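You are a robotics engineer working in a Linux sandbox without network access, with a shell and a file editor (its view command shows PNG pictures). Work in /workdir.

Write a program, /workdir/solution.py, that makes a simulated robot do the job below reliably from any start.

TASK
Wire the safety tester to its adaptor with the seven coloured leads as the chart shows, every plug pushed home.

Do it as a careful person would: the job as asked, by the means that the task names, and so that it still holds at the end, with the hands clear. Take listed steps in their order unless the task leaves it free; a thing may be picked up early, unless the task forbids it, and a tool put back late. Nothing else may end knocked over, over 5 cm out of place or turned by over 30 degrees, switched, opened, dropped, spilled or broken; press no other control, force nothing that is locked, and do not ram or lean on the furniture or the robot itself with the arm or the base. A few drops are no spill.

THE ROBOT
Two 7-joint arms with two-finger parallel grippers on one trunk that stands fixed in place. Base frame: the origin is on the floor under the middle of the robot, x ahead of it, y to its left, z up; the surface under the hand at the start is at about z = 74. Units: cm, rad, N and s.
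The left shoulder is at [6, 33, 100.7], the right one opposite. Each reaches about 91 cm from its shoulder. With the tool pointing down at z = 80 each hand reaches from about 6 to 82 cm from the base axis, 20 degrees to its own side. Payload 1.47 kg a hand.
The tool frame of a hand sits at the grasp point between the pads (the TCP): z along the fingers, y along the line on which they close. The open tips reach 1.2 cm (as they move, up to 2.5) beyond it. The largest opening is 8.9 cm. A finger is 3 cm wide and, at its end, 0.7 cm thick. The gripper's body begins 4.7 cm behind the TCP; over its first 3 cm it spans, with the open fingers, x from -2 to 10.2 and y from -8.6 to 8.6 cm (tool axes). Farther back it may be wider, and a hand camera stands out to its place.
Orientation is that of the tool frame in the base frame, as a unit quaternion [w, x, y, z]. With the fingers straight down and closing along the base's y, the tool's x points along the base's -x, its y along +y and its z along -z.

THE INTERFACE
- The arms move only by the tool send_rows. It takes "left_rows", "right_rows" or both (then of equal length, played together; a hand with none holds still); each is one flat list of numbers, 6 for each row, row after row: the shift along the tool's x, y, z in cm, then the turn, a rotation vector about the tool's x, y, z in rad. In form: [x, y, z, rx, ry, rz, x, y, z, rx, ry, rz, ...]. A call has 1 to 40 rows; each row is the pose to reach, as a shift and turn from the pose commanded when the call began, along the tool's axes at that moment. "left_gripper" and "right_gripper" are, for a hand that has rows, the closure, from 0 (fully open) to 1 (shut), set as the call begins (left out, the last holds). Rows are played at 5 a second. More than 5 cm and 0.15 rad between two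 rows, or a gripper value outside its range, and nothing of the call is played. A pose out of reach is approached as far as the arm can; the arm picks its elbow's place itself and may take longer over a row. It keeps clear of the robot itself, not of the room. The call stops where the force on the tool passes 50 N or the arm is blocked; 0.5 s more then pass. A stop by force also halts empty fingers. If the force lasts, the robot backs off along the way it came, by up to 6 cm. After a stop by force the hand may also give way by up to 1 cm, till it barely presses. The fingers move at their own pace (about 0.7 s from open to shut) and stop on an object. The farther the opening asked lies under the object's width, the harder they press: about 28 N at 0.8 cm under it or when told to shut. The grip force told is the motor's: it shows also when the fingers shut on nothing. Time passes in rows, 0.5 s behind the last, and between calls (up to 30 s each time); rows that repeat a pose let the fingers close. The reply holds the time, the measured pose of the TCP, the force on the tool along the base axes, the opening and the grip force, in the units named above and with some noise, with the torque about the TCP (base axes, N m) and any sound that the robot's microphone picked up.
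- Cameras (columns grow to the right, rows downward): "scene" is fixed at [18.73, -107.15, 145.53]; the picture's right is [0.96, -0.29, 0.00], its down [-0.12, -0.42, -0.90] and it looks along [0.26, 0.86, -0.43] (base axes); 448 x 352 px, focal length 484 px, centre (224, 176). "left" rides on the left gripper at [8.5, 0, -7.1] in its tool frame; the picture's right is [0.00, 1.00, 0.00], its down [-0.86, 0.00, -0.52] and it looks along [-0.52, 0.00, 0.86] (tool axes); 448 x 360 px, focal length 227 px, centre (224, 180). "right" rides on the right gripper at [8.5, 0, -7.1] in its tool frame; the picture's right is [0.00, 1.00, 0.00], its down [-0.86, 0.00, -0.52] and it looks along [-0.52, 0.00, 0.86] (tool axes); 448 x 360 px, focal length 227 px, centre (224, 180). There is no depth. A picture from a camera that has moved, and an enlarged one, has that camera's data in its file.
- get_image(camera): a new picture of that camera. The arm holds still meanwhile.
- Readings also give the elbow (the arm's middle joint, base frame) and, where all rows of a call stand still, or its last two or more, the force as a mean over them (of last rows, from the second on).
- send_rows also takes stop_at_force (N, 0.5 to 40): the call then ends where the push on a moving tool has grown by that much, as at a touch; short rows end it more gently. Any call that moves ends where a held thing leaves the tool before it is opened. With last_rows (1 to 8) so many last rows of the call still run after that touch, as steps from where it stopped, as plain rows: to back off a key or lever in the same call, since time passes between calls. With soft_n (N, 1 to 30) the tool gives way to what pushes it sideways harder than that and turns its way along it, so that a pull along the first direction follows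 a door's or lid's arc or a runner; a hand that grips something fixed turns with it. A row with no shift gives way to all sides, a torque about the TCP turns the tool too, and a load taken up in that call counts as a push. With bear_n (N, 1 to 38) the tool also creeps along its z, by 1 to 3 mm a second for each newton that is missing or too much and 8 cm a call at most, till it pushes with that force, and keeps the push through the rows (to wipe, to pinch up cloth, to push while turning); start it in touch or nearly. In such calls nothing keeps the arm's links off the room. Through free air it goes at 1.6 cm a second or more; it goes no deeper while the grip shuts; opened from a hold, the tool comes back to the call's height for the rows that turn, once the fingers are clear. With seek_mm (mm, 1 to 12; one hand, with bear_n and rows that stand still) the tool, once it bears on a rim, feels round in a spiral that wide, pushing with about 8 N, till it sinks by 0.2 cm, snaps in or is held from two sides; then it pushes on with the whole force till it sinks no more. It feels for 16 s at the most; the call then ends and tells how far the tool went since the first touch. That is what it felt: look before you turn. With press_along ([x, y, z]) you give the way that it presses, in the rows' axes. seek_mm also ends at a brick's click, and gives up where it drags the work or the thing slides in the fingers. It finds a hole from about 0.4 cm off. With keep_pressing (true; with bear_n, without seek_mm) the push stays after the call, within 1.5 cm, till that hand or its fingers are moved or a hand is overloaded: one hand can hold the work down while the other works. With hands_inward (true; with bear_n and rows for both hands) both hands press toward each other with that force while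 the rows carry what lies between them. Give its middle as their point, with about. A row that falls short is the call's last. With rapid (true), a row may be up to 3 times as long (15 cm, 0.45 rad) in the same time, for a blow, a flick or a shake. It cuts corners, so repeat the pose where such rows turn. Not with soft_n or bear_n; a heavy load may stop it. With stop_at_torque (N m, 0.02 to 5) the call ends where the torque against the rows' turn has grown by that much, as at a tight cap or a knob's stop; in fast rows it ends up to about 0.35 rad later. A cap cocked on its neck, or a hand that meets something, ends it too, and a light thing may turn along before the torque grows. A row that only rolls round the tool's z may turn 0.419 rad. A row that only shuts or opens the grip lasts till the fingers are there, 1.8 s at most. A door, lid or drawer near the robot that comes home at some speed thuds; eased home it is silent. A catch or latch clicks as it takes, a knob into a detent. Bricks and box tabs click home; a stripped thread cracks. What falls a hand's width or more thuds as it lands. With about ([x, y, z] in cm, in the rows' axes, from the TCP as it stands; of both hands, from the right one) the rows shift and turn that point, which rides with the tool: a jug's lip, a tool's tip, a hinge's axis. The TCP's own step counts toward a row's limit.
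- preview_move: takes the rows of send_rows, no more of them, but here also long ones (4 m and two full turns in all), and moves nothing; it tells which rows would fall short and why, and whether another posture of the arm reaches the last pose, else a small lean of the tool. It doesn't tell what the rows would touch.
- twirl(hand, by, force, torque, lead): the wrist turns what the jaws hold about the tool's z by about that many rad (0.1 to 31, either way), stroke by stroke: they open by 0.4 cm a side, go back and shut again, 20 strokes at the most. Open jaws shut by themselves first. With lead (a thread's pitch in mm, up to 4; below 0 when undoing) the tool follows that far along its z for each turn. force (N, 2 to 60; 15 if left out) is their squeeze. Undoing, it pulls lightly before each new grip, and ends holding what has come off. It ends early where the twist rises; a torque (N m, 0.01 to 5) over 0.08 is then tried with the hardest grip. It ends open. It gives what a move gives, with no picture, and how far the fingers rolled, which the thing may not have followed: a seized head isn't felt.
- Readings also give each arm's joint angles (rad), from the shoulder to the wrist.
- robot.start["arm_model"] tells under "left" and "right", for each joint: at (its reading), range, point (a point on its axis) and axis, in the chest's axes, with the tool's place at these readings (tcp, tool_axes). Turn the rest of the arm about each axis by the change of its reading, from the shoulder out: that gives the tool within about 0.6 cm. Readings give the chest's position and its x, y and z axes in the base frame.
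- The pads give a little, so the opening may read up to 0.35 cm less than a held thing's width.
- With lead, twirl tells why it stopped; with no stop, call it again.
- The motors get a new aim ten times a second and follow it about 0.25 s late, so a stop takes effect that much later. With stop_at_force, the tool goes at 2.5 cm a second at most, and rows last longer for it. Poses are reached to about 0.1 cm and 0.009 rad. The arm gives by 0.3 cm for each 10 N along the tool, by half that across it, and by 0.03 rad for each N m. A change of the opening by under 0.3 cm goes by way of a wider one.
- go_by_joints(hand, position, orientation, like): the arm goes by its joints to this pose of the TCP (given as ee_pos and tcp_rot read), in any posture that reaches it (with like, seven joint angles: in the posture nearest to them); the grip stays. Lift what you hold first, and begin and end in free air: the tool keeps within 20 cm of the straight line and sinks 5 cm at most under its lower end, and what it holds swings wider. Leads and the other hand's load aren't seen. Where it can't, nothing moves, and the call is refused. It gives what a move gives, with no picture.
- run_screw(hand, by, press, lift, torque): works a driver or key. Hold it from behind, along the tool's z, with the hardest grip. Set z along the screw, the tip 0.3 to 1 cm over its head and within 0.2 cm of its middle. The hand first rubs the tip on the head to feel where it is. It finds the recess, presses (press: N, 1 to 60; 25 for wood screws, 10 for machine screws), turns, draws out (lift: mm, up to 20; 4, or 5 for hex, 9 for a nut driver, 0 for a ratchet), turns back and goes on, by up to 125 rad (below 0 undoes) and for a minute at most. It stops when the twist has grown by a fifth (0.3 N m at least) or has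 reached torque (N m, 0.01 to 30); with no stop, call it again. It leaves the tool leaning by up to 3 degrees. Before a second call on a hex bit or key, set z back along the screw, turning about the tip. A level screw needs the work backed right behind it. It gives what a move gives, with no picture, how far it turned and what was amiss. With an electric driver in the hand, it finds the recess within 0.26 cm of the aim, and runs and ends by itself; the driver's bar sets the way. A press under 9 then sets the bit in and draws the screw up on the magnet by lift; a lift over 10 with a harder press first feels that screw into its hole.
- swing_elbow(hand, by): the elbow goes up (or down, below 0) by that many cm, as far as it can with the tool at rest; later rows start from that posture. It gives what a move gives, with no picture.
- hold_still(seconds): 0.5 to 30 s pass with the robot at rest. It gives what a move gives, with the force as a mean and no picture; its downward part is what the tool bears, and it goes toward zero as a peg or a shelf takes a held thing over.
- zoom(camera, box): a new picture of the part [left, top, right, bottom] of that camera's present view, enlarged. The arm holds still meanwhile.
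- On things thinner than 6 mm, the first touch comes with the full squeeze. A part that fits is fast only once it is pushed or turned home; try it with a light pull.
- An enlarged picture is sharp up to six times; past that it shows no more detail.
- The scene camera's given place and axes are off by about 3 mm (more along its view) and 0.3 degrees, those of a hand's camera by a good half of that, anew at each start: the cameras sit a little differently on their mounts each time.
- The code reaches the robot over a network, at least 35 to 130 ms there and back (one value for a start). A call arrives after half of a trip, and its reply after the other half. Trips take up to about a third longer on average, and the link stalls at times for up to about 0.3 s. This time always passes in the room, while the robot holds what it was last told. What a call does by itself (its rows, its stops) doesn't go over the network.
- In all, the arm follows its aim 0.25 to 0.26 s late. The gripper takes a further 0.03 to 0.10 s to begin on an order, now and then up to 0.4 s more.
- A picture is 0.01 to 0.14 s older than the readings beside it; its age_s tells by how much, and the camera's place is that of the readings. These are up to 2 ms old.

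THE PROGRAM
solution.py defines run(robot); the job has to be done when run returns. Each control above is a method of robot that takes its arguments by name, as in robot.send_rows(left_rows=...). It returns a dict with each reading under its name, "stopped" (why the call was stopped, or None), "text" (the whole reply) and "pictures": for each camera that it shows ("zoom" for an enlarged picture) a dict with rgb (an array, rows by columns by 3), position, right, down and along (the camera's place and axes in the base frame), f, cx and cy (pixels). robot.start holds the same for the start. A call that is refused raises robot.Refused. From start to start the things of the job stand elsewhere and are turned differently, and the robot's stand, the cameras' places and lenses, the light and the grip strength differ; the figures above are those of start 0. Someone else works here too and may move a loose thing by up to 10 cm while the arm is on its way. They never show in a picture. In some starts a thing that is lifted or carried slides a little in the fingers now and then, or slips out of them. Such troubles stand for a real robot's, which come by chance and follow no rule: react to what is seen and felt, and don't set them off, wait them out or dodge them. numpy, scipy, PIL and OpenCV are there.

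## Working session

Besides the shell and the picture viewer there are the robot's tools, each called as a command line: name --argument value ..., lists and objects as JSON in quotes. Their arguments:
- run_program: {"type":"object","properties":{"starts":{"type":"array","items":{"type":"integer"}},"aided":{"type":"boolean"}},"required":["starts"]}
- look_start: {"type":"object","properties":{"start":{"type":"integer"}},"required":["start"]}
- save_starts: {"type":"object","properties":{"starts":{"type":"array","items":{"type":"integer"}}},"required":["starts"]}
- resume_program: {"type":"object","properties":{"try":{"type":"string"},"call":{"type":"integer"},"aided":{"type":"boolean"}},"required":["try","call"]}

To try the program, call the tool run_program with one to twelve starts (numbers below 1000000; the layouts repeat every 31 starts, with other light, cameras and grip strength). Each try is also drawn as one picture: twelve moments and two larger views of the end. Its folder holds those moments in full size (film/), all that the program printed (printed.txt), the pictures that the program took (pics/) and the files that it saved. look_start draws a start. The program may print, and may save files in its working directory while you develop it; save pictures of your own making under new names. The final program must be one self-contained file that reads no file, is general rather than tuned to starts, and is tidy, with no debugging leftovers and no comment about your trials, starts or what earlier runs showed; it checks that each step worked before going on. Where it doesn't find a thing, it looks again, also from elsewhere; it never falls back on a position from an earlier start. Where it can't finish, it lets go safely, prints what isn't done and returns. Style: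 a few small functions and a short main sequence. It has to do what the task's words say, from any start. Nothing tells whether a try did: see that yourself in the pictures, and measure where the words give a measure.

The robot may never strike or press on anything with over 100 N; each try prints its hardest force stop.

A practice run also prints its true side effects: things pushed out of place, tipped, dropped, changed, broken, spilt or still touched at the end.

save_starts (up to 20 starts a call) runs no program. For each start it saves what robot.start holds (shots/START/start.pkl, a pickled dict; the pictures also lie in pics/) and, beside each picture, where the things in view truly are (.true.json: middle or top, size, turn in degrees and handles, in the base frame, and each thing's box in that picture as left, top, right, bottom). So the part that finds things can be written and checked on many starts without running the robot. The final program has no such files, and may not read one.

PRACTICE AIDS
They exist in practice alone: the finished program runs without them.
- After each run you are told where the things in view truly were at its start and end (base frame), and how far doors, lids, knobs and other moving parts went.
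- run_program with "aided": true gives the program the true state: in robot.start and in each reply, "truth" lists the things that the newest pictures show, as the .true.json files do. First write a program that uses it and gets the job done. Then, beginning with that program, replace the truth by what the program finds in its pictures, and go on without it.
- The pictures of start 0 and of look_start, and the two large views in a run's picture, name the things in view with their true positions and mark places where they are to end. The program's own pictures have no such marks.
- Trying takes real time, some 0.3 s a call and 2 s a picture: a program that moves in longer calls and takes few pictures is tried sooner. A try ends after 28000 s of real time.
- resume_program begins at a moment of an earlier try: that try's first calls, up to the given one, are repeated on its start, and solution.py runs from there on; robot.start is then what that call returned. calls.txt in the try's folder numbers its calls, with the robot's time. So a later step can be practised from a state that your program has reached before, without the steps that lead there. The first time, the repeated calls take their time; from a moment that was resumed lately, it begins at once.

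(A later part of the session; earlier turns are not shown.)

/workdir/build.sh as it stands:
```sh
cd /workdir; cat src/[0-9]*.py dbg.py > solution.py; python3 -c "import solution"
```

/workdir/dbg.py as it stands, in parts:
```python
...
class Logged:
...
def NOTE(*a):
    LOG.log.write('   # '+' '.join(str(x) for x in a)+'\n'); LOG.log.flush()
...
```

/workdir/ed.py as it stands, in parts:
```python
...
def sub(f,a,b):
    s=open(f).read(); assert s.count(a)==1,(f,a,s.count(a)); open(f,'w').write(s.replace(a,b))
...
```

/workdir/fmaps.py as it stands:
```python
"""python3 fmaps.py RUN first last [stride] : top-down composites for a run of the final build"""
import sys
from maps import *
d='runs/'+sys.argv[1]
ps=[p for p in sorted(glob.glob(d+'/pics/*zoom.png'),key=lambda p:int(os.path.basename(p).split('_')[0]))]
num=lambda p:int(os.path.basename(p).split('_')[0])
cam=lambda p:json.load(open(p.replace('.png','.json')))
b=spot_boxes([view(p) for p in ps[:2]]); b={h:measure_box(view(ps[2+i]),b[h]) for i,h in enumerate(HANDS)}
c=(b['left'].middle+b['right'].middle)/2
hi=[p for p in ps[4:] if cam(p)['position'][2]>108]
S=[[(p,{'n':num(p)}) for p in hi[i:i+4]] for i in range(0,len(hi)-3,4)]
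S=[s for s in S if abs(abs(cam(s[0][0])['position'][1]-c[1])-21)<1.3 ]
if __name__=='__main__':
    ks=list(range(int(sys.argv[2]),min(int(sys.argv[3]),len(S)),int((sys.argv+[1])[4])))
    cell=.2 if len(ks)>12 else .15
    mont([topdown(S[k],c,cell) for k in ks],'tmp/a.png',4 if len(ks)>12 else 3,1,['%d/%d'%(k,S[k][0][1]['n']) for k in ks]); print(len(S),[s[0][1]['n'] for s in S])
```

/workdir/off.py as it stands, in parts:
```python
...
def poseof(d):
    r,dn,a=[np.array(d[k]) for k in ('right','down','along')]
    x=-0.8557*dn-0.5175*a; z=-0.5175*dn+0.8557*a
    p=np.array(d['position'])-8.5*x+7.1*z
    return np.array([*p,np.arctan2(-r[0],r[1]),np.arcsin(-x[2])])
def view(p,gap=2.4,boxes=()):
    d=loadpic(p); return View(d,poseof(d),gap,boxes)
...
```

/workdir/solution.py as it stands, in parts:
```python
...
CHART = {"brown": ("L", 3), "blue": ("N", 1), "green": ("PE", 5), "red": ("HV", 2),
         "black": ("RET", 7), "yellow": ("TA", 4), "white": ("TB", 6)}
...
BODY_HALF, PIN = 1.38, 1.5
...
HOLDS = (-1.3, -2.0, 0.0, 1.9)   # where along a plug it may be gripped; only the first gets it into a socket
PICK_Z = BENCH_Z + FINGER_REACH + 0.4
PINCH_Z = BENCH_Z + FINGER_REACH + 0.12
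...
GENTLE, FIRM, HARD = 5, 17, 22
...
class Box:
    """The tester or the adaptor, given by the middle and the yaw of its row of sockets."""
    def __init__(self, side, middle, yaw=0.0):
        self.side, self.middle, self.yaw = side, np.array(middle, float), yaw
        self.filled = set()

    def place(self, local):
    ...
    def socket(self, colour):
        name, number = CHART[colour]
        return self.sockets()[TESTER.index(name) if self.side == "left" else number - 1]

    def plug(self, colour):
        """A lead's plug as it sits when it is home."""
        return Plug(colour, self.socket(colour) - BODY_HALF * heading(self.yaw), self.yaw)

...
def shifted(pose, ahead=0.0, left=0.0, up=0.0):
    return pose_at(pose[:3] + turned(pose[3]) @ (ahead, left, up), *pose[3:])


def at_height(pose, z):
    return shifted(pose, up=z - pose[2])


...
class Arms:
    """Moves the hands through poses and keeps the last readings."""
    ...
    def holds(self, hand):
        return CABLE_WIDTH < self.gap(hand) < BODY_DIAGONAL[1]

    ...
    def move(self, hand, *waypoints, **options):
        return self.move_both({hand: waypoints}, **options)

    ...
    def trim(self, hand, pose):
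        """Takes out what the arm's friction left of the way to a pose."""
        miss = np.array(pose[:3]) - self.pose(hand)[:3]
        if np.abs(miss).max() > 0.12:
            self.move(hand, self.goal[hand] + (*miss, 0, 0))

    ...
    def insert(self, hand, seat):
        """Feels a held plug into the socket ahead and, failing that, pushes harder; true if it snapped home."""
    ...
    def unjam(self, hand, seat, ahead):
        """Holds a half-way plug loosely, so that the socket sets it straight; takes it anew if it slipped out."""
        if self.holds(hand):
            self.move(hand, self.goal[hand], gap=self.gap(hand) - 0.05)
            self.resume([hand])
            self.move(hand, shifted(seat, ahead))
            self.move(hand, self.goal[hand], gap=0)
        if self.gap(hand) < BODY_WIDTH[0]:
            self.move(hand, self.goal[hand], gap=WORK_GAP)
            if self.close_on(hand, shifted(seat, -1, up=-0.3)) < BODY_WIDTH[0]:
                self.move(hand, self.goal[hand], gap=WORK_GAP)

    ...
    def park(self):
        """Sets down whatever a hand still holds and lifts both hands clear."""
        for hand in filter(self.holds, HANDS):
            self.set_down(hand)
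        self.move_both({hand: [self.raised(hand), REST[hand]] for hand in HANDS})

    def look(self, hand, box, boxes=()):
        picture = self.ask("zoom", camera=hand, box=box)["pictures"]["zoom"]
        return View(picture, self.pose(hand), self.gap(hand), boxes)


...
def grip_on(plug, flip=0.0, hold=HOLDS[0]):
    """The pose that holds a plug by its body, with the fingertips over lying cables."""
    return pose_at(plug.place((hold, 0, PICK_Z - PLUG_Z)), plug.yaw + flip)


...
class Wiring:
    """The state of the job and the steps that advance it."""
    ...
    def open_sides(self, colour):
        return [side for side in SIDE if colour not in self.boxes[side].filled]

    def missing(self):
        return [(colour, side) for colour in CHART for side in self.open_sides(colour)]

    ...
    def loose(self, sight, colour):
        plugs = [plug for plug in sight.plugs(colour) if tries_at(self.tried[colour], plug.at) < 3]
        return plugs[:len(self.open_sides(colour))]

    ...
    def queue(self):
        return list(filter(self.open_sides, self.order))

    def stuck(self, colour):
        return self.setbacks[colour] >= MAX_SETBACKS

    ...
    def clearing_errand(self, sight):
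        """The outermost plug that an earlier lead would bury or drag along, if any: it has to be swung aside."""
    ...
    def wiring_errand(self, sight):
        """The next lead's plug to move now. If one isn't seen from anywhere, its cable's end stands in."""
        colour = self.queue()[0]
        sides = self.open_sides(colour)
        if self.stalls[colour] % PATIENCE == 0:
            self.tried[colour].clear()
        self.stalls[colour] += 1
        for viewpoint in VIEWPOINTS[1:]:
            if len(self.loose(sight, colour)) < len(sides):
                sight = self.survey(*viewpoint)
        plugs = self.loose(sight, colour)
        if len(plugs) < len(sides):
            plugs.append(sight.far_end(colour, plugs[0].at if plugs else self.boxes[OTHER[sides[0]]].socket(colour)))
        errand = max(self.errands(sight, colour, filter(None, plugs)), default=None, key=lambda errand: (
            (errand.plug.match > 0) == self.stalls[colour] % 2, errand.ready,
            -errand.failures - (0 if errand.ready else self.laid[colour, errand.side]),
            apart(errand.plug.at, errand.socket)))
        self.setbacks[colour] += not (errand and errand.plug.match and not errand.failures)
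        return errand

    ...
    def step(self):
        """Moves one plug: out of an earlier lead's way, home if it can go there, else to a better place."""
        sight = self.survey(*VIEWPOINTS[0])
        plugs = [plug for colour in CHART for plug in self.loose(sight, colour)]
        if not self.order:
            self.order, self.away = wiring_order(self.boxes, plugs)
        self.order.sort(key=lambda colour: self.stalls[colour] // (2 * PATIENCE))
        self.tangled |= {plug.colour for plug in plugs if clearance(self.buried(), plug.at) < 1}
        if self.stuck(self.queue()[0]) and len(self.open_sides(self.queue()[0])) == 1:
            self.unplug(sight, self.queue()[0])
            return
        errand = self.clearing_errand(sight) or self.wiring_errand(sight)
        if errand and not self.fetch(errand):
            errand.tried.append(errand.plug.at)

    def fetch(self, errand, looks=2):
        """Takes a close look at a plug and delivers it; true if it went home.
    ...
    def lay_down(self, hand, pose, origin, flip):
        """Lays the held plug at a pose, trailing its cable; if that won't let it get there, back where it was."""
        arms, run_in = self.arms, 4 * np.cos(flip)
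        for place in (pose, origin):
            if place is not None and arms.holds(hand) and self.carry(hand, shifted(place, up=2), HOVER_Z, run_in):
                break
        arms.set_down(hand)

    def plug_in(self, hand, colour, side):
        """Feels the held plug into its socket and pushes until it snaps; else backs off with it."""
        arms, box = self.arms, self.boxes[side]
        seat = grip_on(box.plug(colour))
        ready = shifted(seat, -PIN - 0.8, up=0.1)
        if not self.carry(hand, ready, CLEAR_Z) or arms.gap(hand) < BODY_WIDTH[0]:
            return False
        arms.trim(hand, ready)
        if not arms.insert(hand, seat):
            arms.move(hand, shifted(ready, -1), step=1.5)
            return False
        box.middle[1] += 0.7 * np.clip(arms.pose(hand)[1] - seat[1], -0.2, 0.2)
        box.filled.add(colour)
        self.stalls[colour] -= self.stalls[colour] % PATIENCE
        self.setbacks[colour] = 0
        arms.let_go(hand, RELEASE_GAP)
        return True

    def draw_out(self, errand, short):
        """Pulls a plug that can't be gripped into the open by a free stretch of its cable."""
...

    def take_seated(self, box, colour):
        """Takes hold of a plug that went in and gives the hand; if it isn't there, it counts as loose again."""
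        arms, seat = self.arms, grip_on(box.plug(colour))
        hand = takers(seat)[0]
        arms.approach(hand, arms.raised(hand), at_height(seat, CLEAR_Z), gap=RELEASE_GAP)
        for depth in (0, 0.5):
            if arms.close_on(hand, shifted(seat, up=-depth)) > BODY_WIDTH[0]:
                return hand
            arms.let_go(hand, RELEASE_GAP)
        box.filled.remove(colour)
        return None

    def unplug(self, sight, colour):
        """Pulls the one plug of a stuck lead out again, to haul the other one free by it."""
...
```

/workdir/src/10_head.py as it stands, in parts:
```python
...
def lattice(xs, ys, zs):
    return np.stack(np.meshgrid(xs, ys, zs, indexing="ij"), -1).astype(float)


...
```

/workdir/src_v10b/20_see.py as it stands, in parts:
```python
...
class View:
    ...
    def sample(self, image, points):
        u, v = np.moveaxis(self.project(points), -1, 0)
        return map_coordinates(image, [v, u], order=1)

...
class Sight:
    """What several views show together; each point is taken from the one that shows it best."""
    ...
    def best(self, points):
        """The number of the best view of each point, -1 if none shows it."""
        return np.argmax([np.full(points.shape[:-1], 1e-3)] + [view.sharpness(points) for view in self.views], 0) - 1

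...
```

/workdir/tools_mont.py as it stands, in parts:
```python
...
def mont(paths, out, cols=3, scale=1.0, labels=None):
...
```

View /workdir/tmp/a.png

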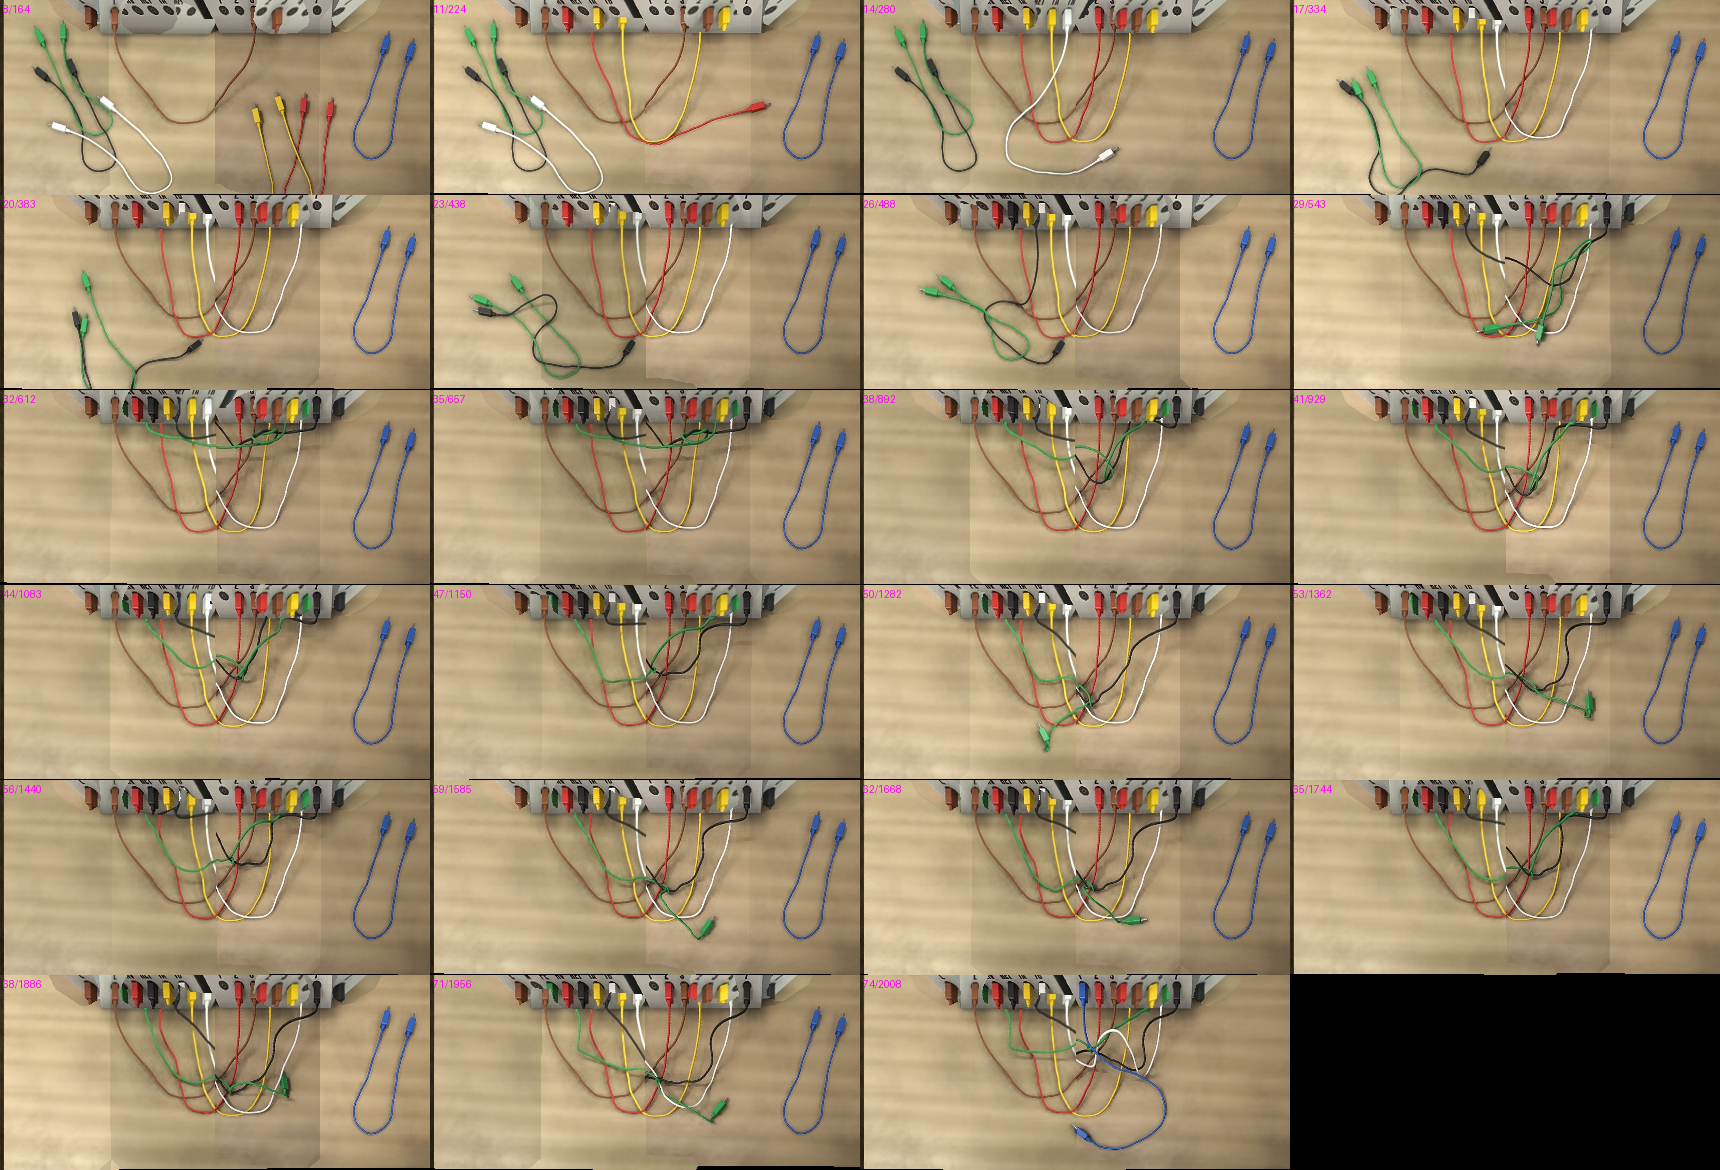

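```bash
cd /workdir && python3 - <<'E'
import sys; sys.argv=['x','038_start156']
from fmaps import *
ims=[];lab=[]
for k in (29,30,31,32,35,36,37,38,42,43,44,45):
    s=S[k]; im=np.hstack([np.array(Image.open(s[1][0]).convert('RGB'))[100:, :260],np.array(Image.open(s[3][0]).convert('RGB'))[100:,:260]])[::-1,::-1]
    g=lattice(np.arange(c[0]+3,c[0]-24,-.09),np.arange(c[1]+24,c[1]-26,-.09),78.5)[:,:,0]
    vs=[view(p) for p,_ in s]; best=Sight(vs,(0,0),(1,1)).best(g); im=np.zeros(g.shape,np.uint8)
    for i,v in enumerate(vs):
        for q in range(3): im[best==i,q]=v.sample(v.rgb[...,q],g[best==i])
    ims.append(im); lab.append('%d/%d'%(k,s[0][1]['n']))
mont(ims,'tmp/a.png',3,1,lab)
L=[l.split() for l in open(d+'/calls.txt') if l[0].isdigit()]
t={int(l[0]):float(l[1]) for l in L}
P={num(p):poseof(cam(p)) for p in ps}
print(' '.join('%d:%.1f%s'%(n,t[n]-t[n-1],'z(%.0f,%.0f,%.0f)'%tuple(P[n][:3]) if n in P and P[n][2]<100 else 'Z' if n in P else '') for n in range(540,690)))
E
```

```text
540:1.0 541:1.3 542:8.5 543:2.3Z 544:0.1Z 545:0.1Z 546:0.1Z 547:0.1 548:2.8 549:0.1z(45,-12,87) 550:0.1 551:0.1 552:0.2 553:2.5 554:0.1 555:0.1z(45,-13,77) 556:0.2 557:0.1 558:2.1 559:0.1 560:0.1 561:0.2 562:0.1 563:2.4 564:0.1 565:0.1 566:0.1 567:0.2 568:2.3 569:0.1Z 570:0.2Z 571:0.1Z 572:0.1Z 573:2.0 574:0.1z(45,-4,86) 575:0.2 576:0.1 577:0.1 578:2.7 579:0.1 580:0.1z(46,-3,77) 581:0.1 582:0.2 583:2.3 584:0.1 585:0.1 586:0.1 587:0.2 588:2.2 589:0.1 590:0.1 591:0.2 592:0.1 593:3.9 594:0.1 595:0.1 596:0.1 597:0.1Z 598:3.4Z 599:0.1Z 600:0.1Z 601:0.1 602:0.1Z 603:2.7Z 604:0.1Z 605:0.1Z 606:0.1 607:0.1Z 608:3.7Z 609:1.9Z 610:1.6Z 611:1.0 612:2.8Z 613:9.9Z 614:8.3Z 615:16.5Z 616:1.3 617:1.0Z 618:10.2Z 619:2.1Z 620:1.2Z 621:0.8 622:1.7Z 623:0.8Z 624:1.0Z 625:1.8Z 626:1.3 627:4.7Z 628:3.0Z 629:1.4Z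 630:0.8Z 631:1.7 632:0.8Z 633:1.0Z 634:1.7Z 635:0.8Z 636:4.8 637:1.4Z 638:1.3Z 639:0.8Z 640:1.6Z 641:1.0 642:2.0Z 643:1.7Z 644:4.7Z 645:1.1Z 646:1.4 647:1.6Z 648:1.0Z 649:2.0Z 650:1.3Z 651:4.7 652:1.3Z 653:1.2Z 654:1.0Z 655:1.7Z 656:0.8 657:1.0Z 658:2.0Z 659:1.3Z 660:4.7Z 661:1.7 662:2.0 663:0.8 664:1.6 665:1.0 666:2.0 667:1.0 668:4.8 669:1.8 670:1.9 671:1.7 672:1.0 673:1.7 674:1.0 675:4.7 676:1.2 677:1.3 678:1.6 679:1.0 680:1.9 681:1.0 682:4.7 683:1.2 684:1.3 685:1.6 686:1.0 687:2.0 688:1.3 689:4.7
```

View /workdir/tmp/a.png

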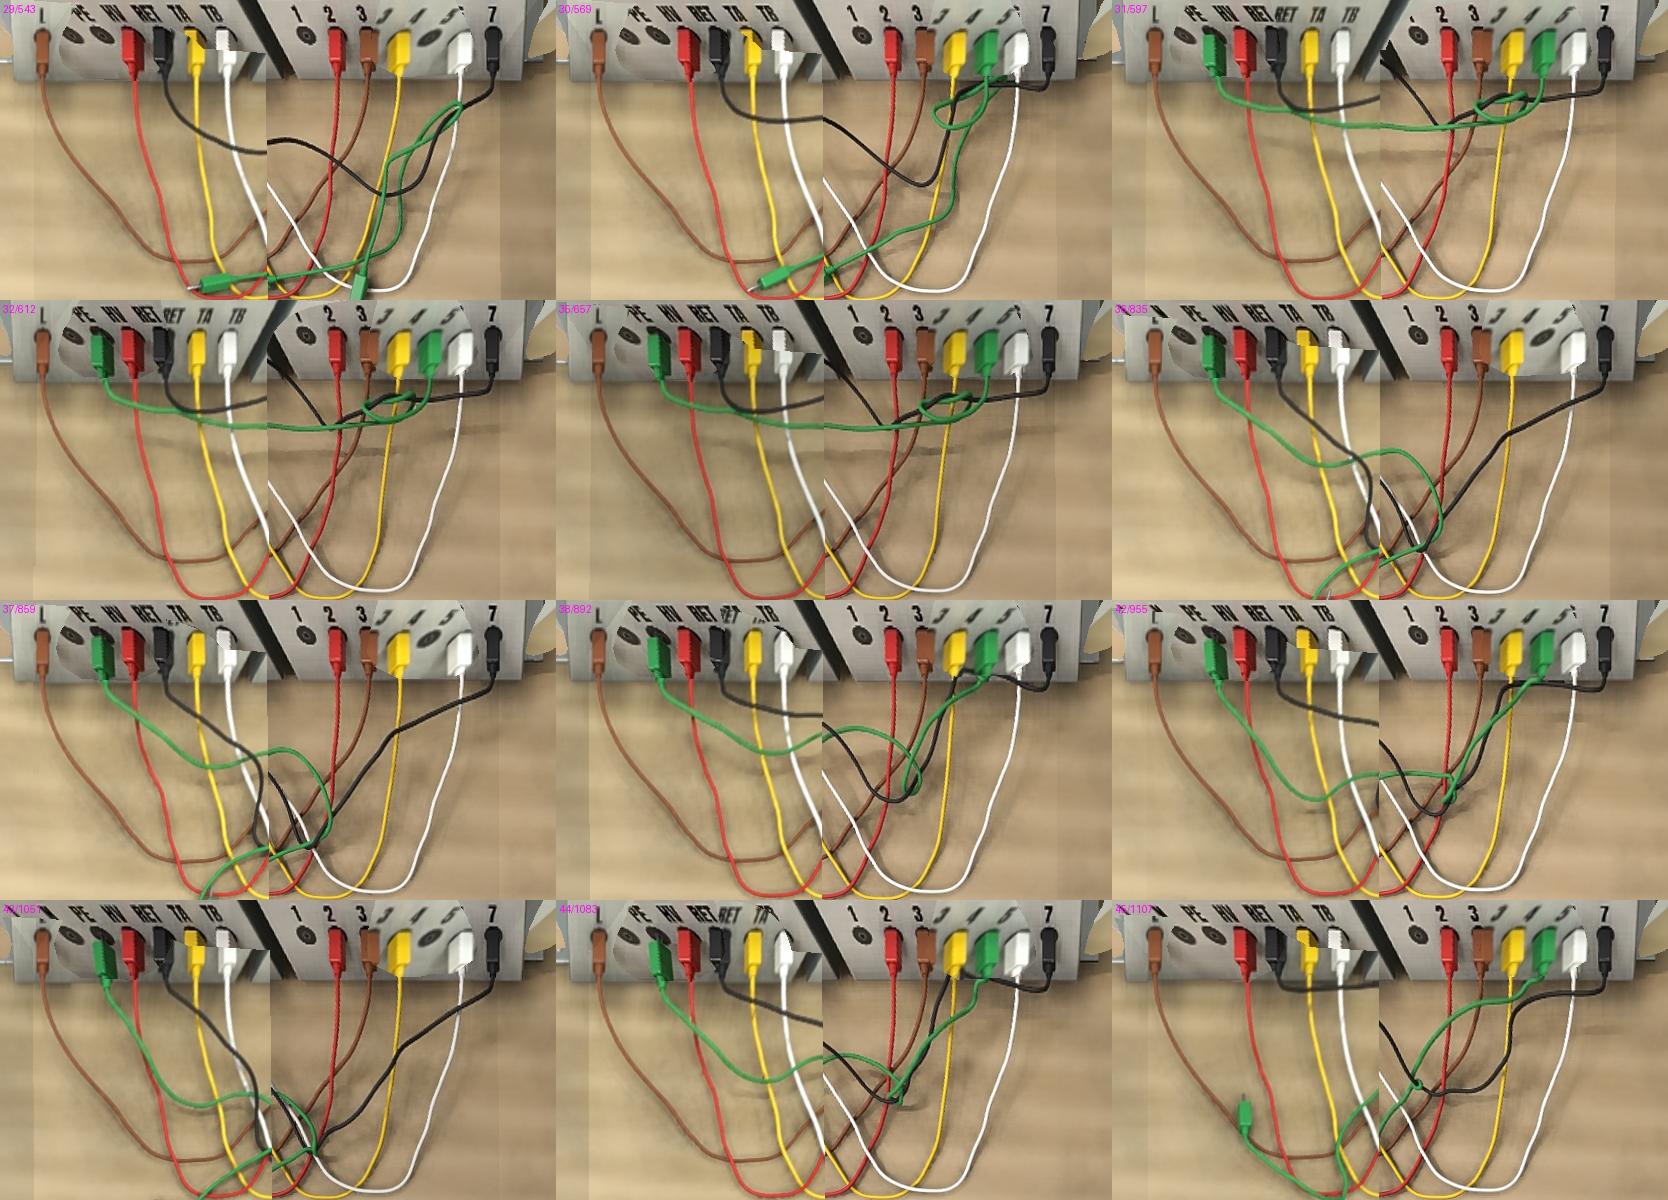

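```bash
cd /workdir && cat res.py; cat dbg.py | head -60; python3 - <<'E'
L=[l.split() for l in open('runs/038_start156/calls.txt') if l[0].isdigit()]
print(' '.join('%s:%.1f%s'%(b[0],float(b[1])-float(a[1]),'' if b[3]=='send_rows' else b[3][0].upper()) for a,b in zip(L,L[1:]) if 490<=int(b[0])<=549))
E
head -3 runs/038_start156/calls.txt
```

```text
"""python3 res.py RUN call : builds solution.py to go on from that call of RUN, with the boxes and what was plugged by then"""
import sys,re,subprocess
from maps import *
d='runs/'+sys.argv[1]; call=int(sys.argv[2]); b=getboxes(d); n=0; filled={'left':[],'right':[]}
for l in open(d+'/log.txt'):
    if re.match(r'\d+ ',l): n=int(l.split()[0])
    if n>call: break
    w=l.split()
    if w[1]=='advance': cur=w[2:4]
    if w[1]=='seated': filled[cur[1]].append(cur[0])
    if w[1]=='unplugged': filled[w[3]].remove(w[2])
    if w[1]=='order': order=l[l.index('['):l.index(']')+1]; away=l[l.index('{'):].strip()
subprocess.run('sh build.sh',shell=True)
open('solution.py','a').write('''
def run(robot):
    global LOG
    LOG=Logged(robot); arms=Arms(LOG)
    boxes={h:Box(h,*v) for h,v in %r.items()}
    for h,f in %r.items(): boxes[h].filled=set(f)
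    job=Wiring(arms,boxes); job.order,job.away=%s,%s
    %s
    for _ in range(%s):
        if job.missing(): job.step()
    print(job.missing(),arms.strained); arms.park()
'''%({h:(b[h].middle.tolist(),float(b[h].yaw)) for h in b},filled,order,away,sys.argv[4] if len(sys.argv)>4 else 'pass',sys.argv[3] if len(sys.argv)>3 else 14))
open('tmp/last_boxes','w').write(sys.argv[1]); print(filled)


# ---- development logging
import json, time, pickle
np.set_printoptions(precision=2, suppress=True, linewidth=200)
class Logged:
    def __init__(s, r): s.r=r; s.start=r.start; s.Refused=r.Refused; s.n=0; s.t0=time.time(); s.log=open('log.txt','w'); s.last=r.start
    def __getattr__(s, name):
        def f(**k):
            t=time.time(); r=getattr(s.r,name)(**k); s.n+=1
            if 'left_ee_pos' in r: s.last=r
            if r.get('pictures'):
                json.dump({'truth':r.get('truth'),'hand':k.get('camera'),'gap':s.last.get(str(k.get('camera'))+'_finger_gap'),'why':WHY()},open('t%03d.json'%s.n,'w'))
                s.log.write('%03d %s %s %s\n'%(s.n,name,k,WHY()))
            else:
                hs=[h for h in HANDS if h+'_rows' in k or k.get('hand')==h] or HANDS
                ex=[l for l in r['text'].split('\n') if l and not l.startswith(('left_','right_','clock','chest','left joints','right joints','stops so far'))]
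                s.log.write('%03d t%.1f r%.0f(%.1f) %s %s n%d %s %s %s\n'%(s.n,r.get('clock',0),time.time()-s.t0,time.time()-t,WHY(),name[:4],len(k.get(hs[0]+'_rows',[]))//6,
                    {a:b for a,b in k.items() if 'rows' not in a and 'gripper' not in a} or '',
                    ' | '.join('%s %s y%.2f F%s g%.2f j %s'%(h[0],r[h+'_ee_pos'],2*np.arctan2(-r[h+'_tcp_rot'][1],r[h+'_tcp_rot'][2]),r[h+'_force'],r[h+'_finger_gap'],np.round(r[h+'_joint angles'],1)[[0,3,6]]) for h in hs if h+'_ee_pos' in r),ex or ''))
            s.log.flush()
            return r
        return f
def WHY():
    import traceback
    return '>'.join(f.name for f in traceback.extract_stack() if f.name not in ('f','WHY','send','move','move_both','<genexpr>','<listcomp>','<dictcomp>','<module>','run','look') and 'solution' in f.filename)[-40:]
_run=run
def NOTE(*a):
    LOG.log.write('   # '+' '.join(str(x) for x in a)+'\n'); LOG.log.flush()
def run(robot):
    global LOG
    LOG=Logged(robot); _run(LOG)
490:1.0 491:4.7 492:2.6 493:0.1Z 494:0.1Z 495:0.1Z 496:0.2Z 497:6.3 498:1.6 499:0.1Z 500:1.6 501:1.7 502:0.8 503:1.4 504:0.1Z 505:2.6 506:6.5 507:4.6 508:5.5 509:1.3 510:0.8 511:1.0 512:3.2 513:1.3 514:8.7 515:2.2 516:4.3G 517:0.1Z 518:0.1Z 519:0.1Z 520:0.2Z 521:5.3 522:0.2Z 523:1.5 524:0.8 525:1.6 526:0.8 527:1.0 528:0.2Z 529:2.6 530:12.7 531:0.8 532:3.0 533:1.3 534:0.8 535:1.0 536:2.5 537:1.1 538:1.2 539:1.2 540:1.0 541:1.3 542:8.5 543:2.3 544:0.1Z 545:0.1Z 546:0.1Z 547:0.1Z 548:2.8 549:0.1Z
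1 2.0 s go_by_joints
2 3.5 s send_rows
3 3.6 s zoom
```

```bash
cd /workdir && cat ed.py && cat > tmp/e.py <<'E'
from ed import *
sub(S,"        self.filled = set()\n","        self.filled, self.balked = set(), set()   # the leads whose plugs went home here, and failed to\n")
sub(H,"PICK_Z = ","HALF_IN = (-1.0, 0.0, -0.3)      # where one that sags half-way in its socket is gripped, from its seat\nPICK_Z = ")
sub(M,"shifted(seat, -1, up=-0.3)","shifted(seat, *HALF_IN)")
sub(J,'''        if self.stuck(self.queue()[0]) and len(self.open_sides(self.queue()[0])) == 1:
            self.unplug(sight, self.queue()[0])
            return
        errand = self.clearing_errand(sight) or self.wiring_errand(sight)
        if errand and not self.fetch(errand):
            errand.tried.append(errand.plug.at)
''','''        colour = self.queue()[0]
        balked = [box for box in self.boxes.values() if colour in box.balked - box.filled]
        if balked and self.setbacks[colour]:
            self.push_on(balked[0], colour)
        elif self.stuck(colour) and len(self.open_sides(colour)) == 1:
            self.unplug(sight, colour)
        elif (errand := self.clearing_errand(sight) or self.wiring_errand(sight)) and not self.fetch(errand):
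            errand.tried.append(errand.plug.at)
''')
sub(J,'''        """Feels the held plug into its socket and pushes until it snaps; else backs off with it."""
        arms, box = self.arms, self.boxes[side]
        seat = grip_on(box.plug(colour))
        ready = shifted(seat, -PIN - 0.8, up=0.1)
''','''        """Carries the held plug to the mouth of its socket and pushes it in; true if it is home."""
        arms, box = self.arms, self.boxes[side]
        ready = shifted(grip_on(box.plug(colour)), -PIN - 0.8, up=0.1)
''')
sub(J,'''        arms.trim(hand, ready)
        if not arms.insert(hand, seat):
            arms.look(hand, [168, 215, 280, 305])  # DEV
            arms.move(hand, shifted(ready, -1), step=1.5)
            return False
''','''        arms.trim(hand, ready)
        return self.push_in(hand, box, colour)

    def push_in(self, hand, box, colour):
        """Feels the held plug into its socket and pushes until it snaps; else backs off with it."""
        arms, seat = self.arms, grip_on(box.plug(colour))
        if not arms.insert(hand, seat):
            arms.look(hand, [168, 215, 280, 305])  # DEV
            arms.move(hand, shifted(seat, -PIN - 1.8, up=0.1), step=1.5, stop_at_force=2 * FIRM)
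            box.balked.add(colour)
            return False
''')
sub(J,'''    def take_seated(self, box, colour):
        """Takes hold of a plug that went in and gives the hand; if it isn't there, it counts as loose again."""
        arms, seat = self.arms, grip_on(box.plug(colour))
''','''    def take_seated(self, box, colour, offset=(0, 0, 0)):
        """Takes hold of a plug in its socket and gives the hand; if it isn't there, it counts as loose."""
        arms, seat = self.arms, shifted(grip_on(box.plug(colour)), *offset)
''')
sub(J,'''        box.filled.remove(colour)
        return None

''','''        box.filled.discard(colour)
        return None

    def push_on(self, box, colour):
        """Feels for a plug that may have stayed half-way in its socket, and pushes it home."""
        NOTE('advance', colour, box.side, box.socket(colour), '0.0 ready False pushon for', colour)
        box.balked.remove(colour)
        hand = self.take_seated(box, colour, HALF_IN)
        if hand and not (self.arms.holds(hand) and self.push_in(hand, box, colour)):
            self.arms.wary = True
            self.lay_down(hand, None, shifted(at_height(self.arms.goal[hand], PICK_Z), -10), 0)

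''')
E
PYTHONPATH=. python3 tmp/e.py && sh final.sh tmp/f.py
cat > fres.py <<'E'
"""python3 fres.py RUN "filled dict" "order" "statements" steps : like res.py, for a run of the final build"""
import sys,subprocess
args=sys.argv[:]; sys.argv=sys.argv[:2]
from fmaps import b
subprocess.run('sh build.sh',shell=True)
open('solution.py','a').write('''
def run(robot):
    global LOG
    LOG=Logged(robot); arms=Arms(LOG)
    boxes={h:Box(h,*v) for h,v in %r.items()}
    for h,f in %s.items(): boxes[h].filled=set(f.split())
    job=Wiring(arms,boxes); job.order=%r.split(); job.away={c:-1 if c in ('blue','red','yellow') else 1 for c in CHART}
    %s
    for _ in range(%s):
        if job.missing(): job.step()
    print(job.missing(),arms.strained); arms.park()
'''%({h:(b[h].middle.tolist(),float(b[h].yaw)) for h in b},*args[2:6]))
E
python3 fres.py 038_start156 "{'left':'brown yellow red white black','right':'brown yellow red white black green'}" "brown yellow red white black green blue" "boxes['left'].balked.add('green'); job.tangled.add('green')" 2; tail -12 solution.py
```

```text
H,S,M,P,J='src/10_head.py','src/20_see.py','src/30_move.py','src/40_plan.py','src/50_job.py'
def sub(f,a,b):
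    s=open(f).read(); assert s.count(a)==1,(f,a,s.count(a)); open(f,'w').write(s.replace(a,b))
def between(f,a,b,new):
    s=open(f).read(); i=s.index(a); j=s.index(b,i) if b else len(s); open(f,'w').write(s[:i]+new+s[j:])
lines 1320 False
unused run
big open_places 24
big fetch 27
    LOG=Logged(robot); _run(LOG)

def run(robot):
    global LOG
    LOG=Logged(robot); arms=Arms(LOG)
    boxes={h:Box(h,*v) for h,v in {'left': ([65.00418262526163, 6.8511309711287955, 78.5], -0.0002959999839910358), 'right': ([64.62526852481314, -16.78678229779048, 78.5], 0.0035078444181398474)}.items()}
    for h,f in {'left':'brown yellow red white black','right':'brown yellow red white black green'}.items(): boxes[h].filled=set(f.split())
    job=Wiring(arms,boxes); job.order='brown yellow red white black green blue'.split(); job.away={c:-1 if c in ('blue','red','yellow') else 1 for c in CHART}
    boxes['left'].balked.add('green'); job.tangled.add('green')
    for _ in range(2):
        if job.missing(): job.step()
    print(job.missing(),arms.strained); arms.park()
```

resume_program --try "038_start156" --call 543

```text
start 156: the program ran to its end; ended at 1005 s after 29 calls; force stops 0; side effects: none; picture: runs/039_start156/film.png
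truly, at the start (base frame, cm): brown test lead middle [46.5, -4.0, 74.2]; brown test plug middle [60.1, -4.6, 74.6], turned -104.0 degrees; brown test plug middle [58.9, -9.7, 74.6], turned -104.0 degrees; blue test lead middle [48.8, -38.0, 74.2]; blue test plug middle [62.4, -39.1, 74.6], turned -106.0 degrees; blue test plug middle [60.9, -44.1, 74.6], turned -106.0 degrees; green test lead middle [53.2, 21.7, 74.4]; green test plug middle [63.9, 30.3, 74.6], turned -63.0 degrees; green test plug middle [66.2, 25.6, 74.6], turned -62.0 degrees; red test lead middle [36.4, -23.4, 74.2]; red test plug middle [50.0, -22.8, 74.6], turned -96.0 degrees; red test plug middle [49.2, -28.1, 74.6], turned -98.0 degrees; black test lead middle [47.3, 20.2, 74.3]; black test plug middle [60.7, 19.9, 74.6], turned -97.0 degrees; black test plug middle [59.9, 14.8, 74.6], turned -100.0 degrees; yellow test lead middle [36.3, -19.4, 74.4]
truly, at the end (base frame, cm): brown test lead middle [52.7, 0.6, 75.9]; brown test plug middle [63.6, 15.4, 78.5], turned -90.0 degrees; brown test plug middle [63.6, -14.2, 78.5], turned -91.0 degrees; blue test lead middle [48.8, -38.0, 74.2]; blue test plug middle [62.4, -39.1, 74.6], turned -106.0 degrees; blue test plug middle [60.9, -44.1, 74.6], turned -106.0 degrees; green test lead middle [57.9, -8.4, 78.5]; green test plug middle [63.6, -19.8, 78.5], turned 106.0 degrees; green test plug middle [63.6, 9.7, 78.5], turned -163.0 degrees; red test lead middle [51.0, -2.5, 75.9]; red test plug middle [63.6, 6.9, 78.5], turned -89.0 degrees; red test plug middle [63.6, -11.4, 78.5], turned -90.0 degrees; black test lead middle [58.6, -9.1, 79.4]; black test plug middle [63.6, 4.2, 78.5], turned 90.0 degrees; black test plug middle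 [63.6, -25.4, 78.5], turned -78.0 degrees; yellow test lead middle [51.2, -8.1, 75.7]
[('blue', 'left'), ('blue', 'right')] False
```

```bash
cd /workdir && grep -v zoom runs/039_start156/log.txt | cut -c1-230 | tail -22; python3 fres.py 038_start156 "{'left':'brown yellow red white black','right':'brown yellow red white black green'}" "brown yellow red white black green blue" "job.tangled.add('green'); arms.wary=True; H=min(HANDS,key=arms.gap); G=grip_on(boxes['left'].plug('green')); job.push_in(H,boxes['left'],'green') or job.lay_down(H,shifted(at_height(G,PICK_Z),-20,6),None,0)" 4
```

```text
001 t971.1 r1(1.1) step>survey>ask send n2  l [35.87, 15.95, 110.13] y-0.01 F[0.6, 0.6, 0.2] g2.41 j [-0.1  2.2 -2.9] | r [35.83, -25.95, 110.04] y0.01 F[-0.1, 0.4, 0.5] g2.39 j [ 0.3  2.3 -2.8] 
   # loose blu(62,-39 -0.3 m0.9) blu(61,-44 -0.3 m0.9)
006 t974.2 r9(2.7) step>wiring_errand>survey>ask send n4  l [38.81, 27.07, 110.06] y0.00 F[0.5, -0.7, 0.9] g2.41 j [ 0.2  2.3 -2.9] | r [38.96, -36.98, 110.0] y-0.27 F[-0.6, 1.4, -0.2] g2.39 j [ 0.2  2.3 -2.8] 
011 t977.2 r16(2.7) step>wiring_errand>survey>ask send n5  l [37.83, 13.98, 110.05] y-0.00 F[0.2, 0.4, -1.0] g2.41 j [ 0.3  2.  -2.7] | r [37.92, -23.88, 110.02] y0.00 F[-0.4, -0.3, -0.5] g2.39 j [ 0.3  2.1 -2.8] 
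   # far end green (array([59.61,  3.43, 74.6 ]), np.float64(1.508377516798939))
   # advance green left [59.61  3.43 74.6 ] 1.51 ready True None ['left'] stalls 1 fails 0 for green tangled True
   # draw_out green 0 None None
016 t979.9 r22(2.1) step>survey>ask send n3  l [35.77, 16.07, 110.1] y-0.00 F[0.4, 0.0, 0.5] g2.41 j [ 0.3  2.2 -2.7] | r [35.88, -25.93, 110.06] y0.01 F[-0.3, -0.1, -0.6] g2.39 j [ 0.3  2.3 -2.8] 
   # loose blu(62,-39 -0.3 m0.9) blu(61,-44 -0.3 m0.9)
   # advance green left [65.01  9.65 78.5 ] 0.0 ready False pushon for green
021 t984.9 r31(4.2) step>push_on>take_seated>approach>ask send n9  l [61.42, 9.5, 91.14] y-0.00 F[-0.5, 0.0, -0.5] g1.99 j [ 0.3  1.5 -2.7] 
022 t986.9 r33(1.7) step>push_on>take_seated>close_on>ask send n3  l [61.32, 9.54, 83.1] y-0.00 F[-0.2, 0.3, -0.1] g1.99 j [ 0.2  1.6 -2.7] 
023 t988.5 r36(2.9) step>push_on>take_seated>close_on>ask send n1 {'stop_at_force': 5} l [61.32, 9.46, 80.59] y-0.00 F[-0.7, 0.3, 1.3] g1.99 j [ 0.3  1.6 -2.7] 
024 t989.3 r38(2.4) ep>push_on>take_seated>close_on>trim>ask send n1  l [61.27, 9.65, 80.55] y-0.00 F[-1.9, -0.9, 0.4] g2.08 j [ 0.2  1.7 -2.7] 
025 t990.5 r42(3.9) step>push_on>take_seated>close_on>ask send n1  l [61.28, 9.75, 80.57] y-0.00 F[-0.2, 2.0, 0.6] g1.22 j [ 0.2  1.7 -2.7] 
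   # close_on gap 1.22 [-0.2, 2.0, 0.6]
026 t996.1 r60(17.8) step>push_on>push_in>insert>ask send n3 {'bear_n': 17, 'press_along': [-1, 0, 0], 'seek_mm': 7} l [61.82, 9.71, 80.63] y0.01 F[0.2, 1.6, 0.9] g1.19 j [ 0.3  1.6 -2.7] ['the left tool went since the first touch
   # seek - - [-0.51  0.06 -0.17  0.01 -0.03] True
   # seated [-0.51  0.06 -0.17  0.01]
027 t997.4 r63(3.2) step>push_on>push_in>let_go>ask send n1  l [61.84, 9.72, 80.63] y0.01 F[-1.2, 2.1, 0.0] g1.97 j [ 0.2  1.6 -2.7] 
028 t1002.1 r69(5.9) step>push_on>push_in>let_go>ask send n3 {'stop_at_force': 5} l [61.84, 9.55, 90.96] y0.01 F[0.3, -0.7, 0.3] g2.01 j [ 0.2  1.5 -2.7] 
029 t1004.9 r72(2.7) park>ask send n7  l [42.23, 20.04, 105.88] y-0.01 F[-0.2, -0.7, 0.3] g2.01 j [ 0.1  2.1 -2.9] | r [42.15, -19.84, 106.09] y0.00 F[-1.2, 0.2, -0.3] g2.39 j [ 0.4  2.1 -2.8] 
```

resume_program --try "038_start156" --call 531

```text
start 156: the program ran to its end; ended at 1052 s after 57 calls; force stops 0; side effects: none; picture: runs/040_start156/film.png
truly, at the start (base frame, cm): brown test lead middle [46.5, -4.0, 74.2]; brown test plug middle [60.1, -4.6, 74.6], turned -104.0 degrees; brown test plug middle [58.9, -9.7, 74.6], turned -104.0 degrees; blue test lead middle [48.8, -38.0, 74.2]; blue test plug middle [62.4, -39.1, 74.6], turned -106.0 degrees; blue test plug middle [60.9, -44.1, 74.6], turned -106.0 degrees; green test lead middle [53.2, 21.7, 74.4]; green test plug middle [63.9, 30.3, 74.6], turned -63.0 degrees; green test plug middle [66.2, 25.6, 74.6], turned -62.0 degrees; red test lead middle [36.4, -23.4, 74.2]; red test plug middle [50.0, -22.8, 74.6], turned -96.0 degrees; red test plug middle [49.2, -28.1, 74.6], turned -98.0 degrees; black test lead middle [47.3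, 20.2, 74.3]; black test plug middle [60.7, 19.9, 74.6], turned -97.0 degrees; black test plug middle [59.9, 14.8, 74.6], turned -100.0 degrees; yellow test lead middle [36.3, -19.4, 74.4]
truly, at the end (base frame, cm): brown test lead middle [52.7, 0.6, 75.9]; brown test plug middle [63.6, 15.4, 78.5], turned -90.0 degrees; brown test plug middle [63.6, -14.2, 78.5], turned -91.0 degrees; blue test lead middle [51.3, 1.5, 76.3]; blue test plug middle [63.6, 12.6, 78.5], turned -90.0 degrees; blue test plug middle [63.6, -8.6, 78.5], turned -90.0 degrees; green test lead middle [57.9, -8.4, 78.5]; green test plug middle [63.6, -19.8, 78.5], turned 106.0 degrees; green test plug middle [63.6, 9.8, 78.5], turned -96.0 degrees; red test lead middle [51.1, -2.2, 75.9]; red test plug middle [63.6, 7.0, 78.5], turned -90.0 degrees; red test plug middle [63.6, -11.4, 78.5], turned -90.0 degrees; black test lead middle [58.6, -9.1, 79.5]; black test plug middle [63.6, 4.2, 78.5], turned 90.0 degrees; black test plug middle [63.6, -25.4, 78.5], turned -76.0 degrees; yellow test lead middle [51.2, -8.1, 75.7]
[] False
```

```bash
cd /workdir; grep -v zoom runs/040_start156/log.txt | cut -c1-215 | head -22; sh final.sh && cp solution.py final_v11.py && cp -r src src_v11 && python3 -c "import solution" && diff final_v10.py solution.py
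```

```text
001 t955.7 r36(36.2) push_in>insert>ask send n3 {'bear_n': 17, 'press_along': [-1, 0, 0], 'seek_mm': 7} l [61.9, 9.89, 80.96] y-0.02 F[0.3, -0.1, -0.3] g1.21 j [-0.1  1.6 -2.5] ['the left tool went since the first t
   # seek - - [-0.43  0.24  0.16 -0.02 -0.03] True
   # seated [-0.43  0.24  0.16 -0.02]
002 t957.0 r39(2.4) push_in>let_go>ask send n1  l [61.92, 9.92, 81.01] y-0.01 F[-0.8, 0.3, -0.2] g2.00 j [-0.1  1.6 -2.5] 
003 t965.6 r45(6.6) push_in>let_go>ask send n6 {'stop_at_force': 5} l [61.96, 9.91, 101.04] y-0.01 F[1.0, 0.3, -0.5] g2.00 j [-0.1  1.2 -2.6] 
004 t968.0 r48(2.8) step>survey>ask send n8  l [35.85, 15.97, 110.01] y0.00 F[-0.1, 0.6, 0.7] g2.41 j [-0.1  2.2 -2.9] | r [35.84, -25.95, 110.03] y-0.00 F[-0.1, 0.1, 0.5] g2.39 j [ 0.3  2.3 -2.8] 
   # loose blu(62,-39 -0.3 m0.9) blu(61,-44 -0.3 m0.9)
   # advance blue left [ 61.97 -38.93  74.6 ] -0.27 ready False ('right', 0) ['left'] stalls 1 fails 0 for blue tangled False
009 t973.1 r56(4.1) step>fetch>hover>approach>ask send n9  r [60.55, -38.63, 86.64] y-0.28 F[0.4, 0.1, 0.2] g2.39 j [ 0.1  1.9 -3. ] 
   # close [ 62.1  -38.77  74.6 ] -0.27 m0.95 hold -1.3 hindrance [np.int64(0), np.int64(0), np.int64(0), np.int64(0)]
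011 t974.8 r59(1.4) step>fetch>take>close_on>ask send n3  r [60.77, -38.5, 79.4] y-0.28 F[0.5, 0.7, 0.4] g2.39 j [ 0.1  1.9 -3.1] 
012 t977.1 r61(2.3) step>fetch>take>close_on>ask send n1 {'stop_at_force': 5} r [60.76, -38.57, 76.91] y-0.28 F[0.0, 0.2, -0.4] g2.39 j [ 0.1  1.9 -3.1] 
013 t977.9 r62(0.8) step>fetch>take>close_on>trim>ask send n1  r [60.93, -38.34, 76.93] y-0.28 F[-0.2, -0.2, -0.6] g2.39 j [ 0.   1.9 -3. ] 
014 t978.9 r63(1.4) step>fetch>take>close_on>ask send n1  r [60.91, -38.37, 76.92] y-0.28 F[-0.6, -0.3, 0.7] g1.19 j [ 0.   1.9 -3. ] 
   # close_on gap 1.19 [-0.6, -0.3, 0.7]
   # held own 0.91
016 t980.5 r68(3.6) step>fetch>take>ask send n4  r [57.89, -37.69, 79.9] y-0.28 F[0.6, 0.1, -0.8] g1.19 j [-0.  2. -3.] 
017 t985.0 r80(12.1) etch>deliver>lay_down>carry>approach>ask send n19  l [35.91, 22.89, 110.06] y-0.00 F[1.0, 0.5, 0.5] g2.41 j [ 0.1  2.3 -2.9] | r [37.68, -7.12, 78.89] y0.40 F[-0.3, -0.6, 0.0] g1.19 j [ 0.4  2.5
   # lay_down [37.62 -7.07 76.9   0.4   0.  ] gap 1.19 True
018 t986.3 r83(2.8) step>fetch>deliver>lay_down>set_down>ask send n1 {'stop_at_force': 5} r [37.56, -7.16, 77.08] y0.40 F[0.2, 0.3, 0.0] g1.19 j [ 0.4  2.5 -2.8] 
019 t987.3 r85(1.9) tch>deliver>lay_down>set_down>let_go>ask send n1  r [37.59, -7.1, 77.1] y0.40 F[0.4, 0.2, 0.4] g2.40 j [ 0.4  2.5 -2.8] 
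020 t993.5 r91(5.8) tch>deliver>lay_down>set_down>let_go>ask send n4 {'stop_at_force': 5} r [37.61, -7.13, 90.98] y0.40 F[-0.4, -0.2, 0.6] g2.40 j [ 0.4  2.4 -2.9] 
lines 1320 False
unused run
big open_places 24
big fetch 27
56a57
> HALF_IN = (-1.0, 0.0, -0.3)      # where one that sags half-way in its socket is gripped, from its seat
230c231
<         self.filled = set()
---
>         self.filled, self.balked = set(), set()   # the leads whose plugs went home here, and failed to
679c680
<             if self.close_on(hand, shifted(seat, -1, up=-0.3)) < BODY_WIDTH[0]:
---
>             if self.close_on(hand, shifted(seat, *HALF_IN)) < BODY_WIDTH[0]:
1115,1119c1116,1122
<         if self.stuck(self.queue()[0]) and len(self.open_sides(self.queue()[0])) == 1:
<             self.unplug(sight, self.queue()[0])
<             return
<         errand = self.clearing_errand(sight) or self.wiring_errand(sight)
<         if errand and not self.fetch(errand):
---
>         colour = self.queue()[0]
>         balked = [box for box in self.boxes.values() if colour in box.balked - box.filled]
>         if balked and self.setbacks[colour]:
>             self.push_on(balked[0], colour)
>         elif self.stuck(colour) and len(self.open_sides(colour)) == 1:
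>             self.unplug(sight, colour)
>         elif (errand := self.clearing_errand(sight) or self.wiring_errand(sight)) and not self.fetch(errand):
1188c1191
<         """Feels the held plug into its socket and pushes until it snaps; else backs off with it."""
---
>         """Carries the held plug to the mouth of its socket and pushes it in; true if it is home."""
1190,1191c1193
<         seat = grip_on(box.plug(colour))
<         ready = shifted(seat, -PIN - 0.8, up=0.1)
---
>         ready = shifted(grip_on(box.plug(colour)), -PIN - 0.8, up=0.1)
1194a1197,1201
>         return self.push_in(hand, box, colour)
> 
>     def push_in(self, hand, box, colour):
>         """Feels the held plug into its socket and pushes until it snaps; else backs off with it."""
>         arms, seat = self.arms, grip_on(box.plug(colour))
1196c1203,1204
<             arms.move(hand, shifted(ready, -1), step=1.5)
---
>             arms.move(hand, shifted(seat, -PIN - 1.8, up=0.1), step=1.5, stop_at_force=2 * FIRM)
>             box.balked.add(colour)
1238,1240c1246,1248
<     def take_seated(self, box, colour):
<         """Takes hold of a plug that went in and gives the hand; if it isn't there, it counts as loose again."""
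<         arms, seat = self.arms, grip_on(box.plug(colour))
---
>     def take_seated(self, box, colour, offset=(0, 0, 0)):
>         """Takes hold of a plug in its socket and gives the hand; if it isn't there, it counts as loose."""
>         arms, seat = self.arms, shifted(grip_on(box.plug(colour)), *offset)
1247c1255
<         box.filled.remove(colour)
---
>         box.filled.discard(colour)
1248a1257,1264
> 
>     def push_on(self, box, colour):
>         """Feels for a plug that may have stayed half-way in its socket, and pushes it home."""
>         box.balked.remove(colour)
>         hand = self.take_seated(box, colour, HALF_IN)
>         if hand and not (self.arms.holds(hand) and self.push_in(hand, box, colour)):
>             self.arms.wary = True
>             self.lay_down(hand, None, shifted(at_height(self.arms.goal[hand], PICK_Z), -10), 0)
```

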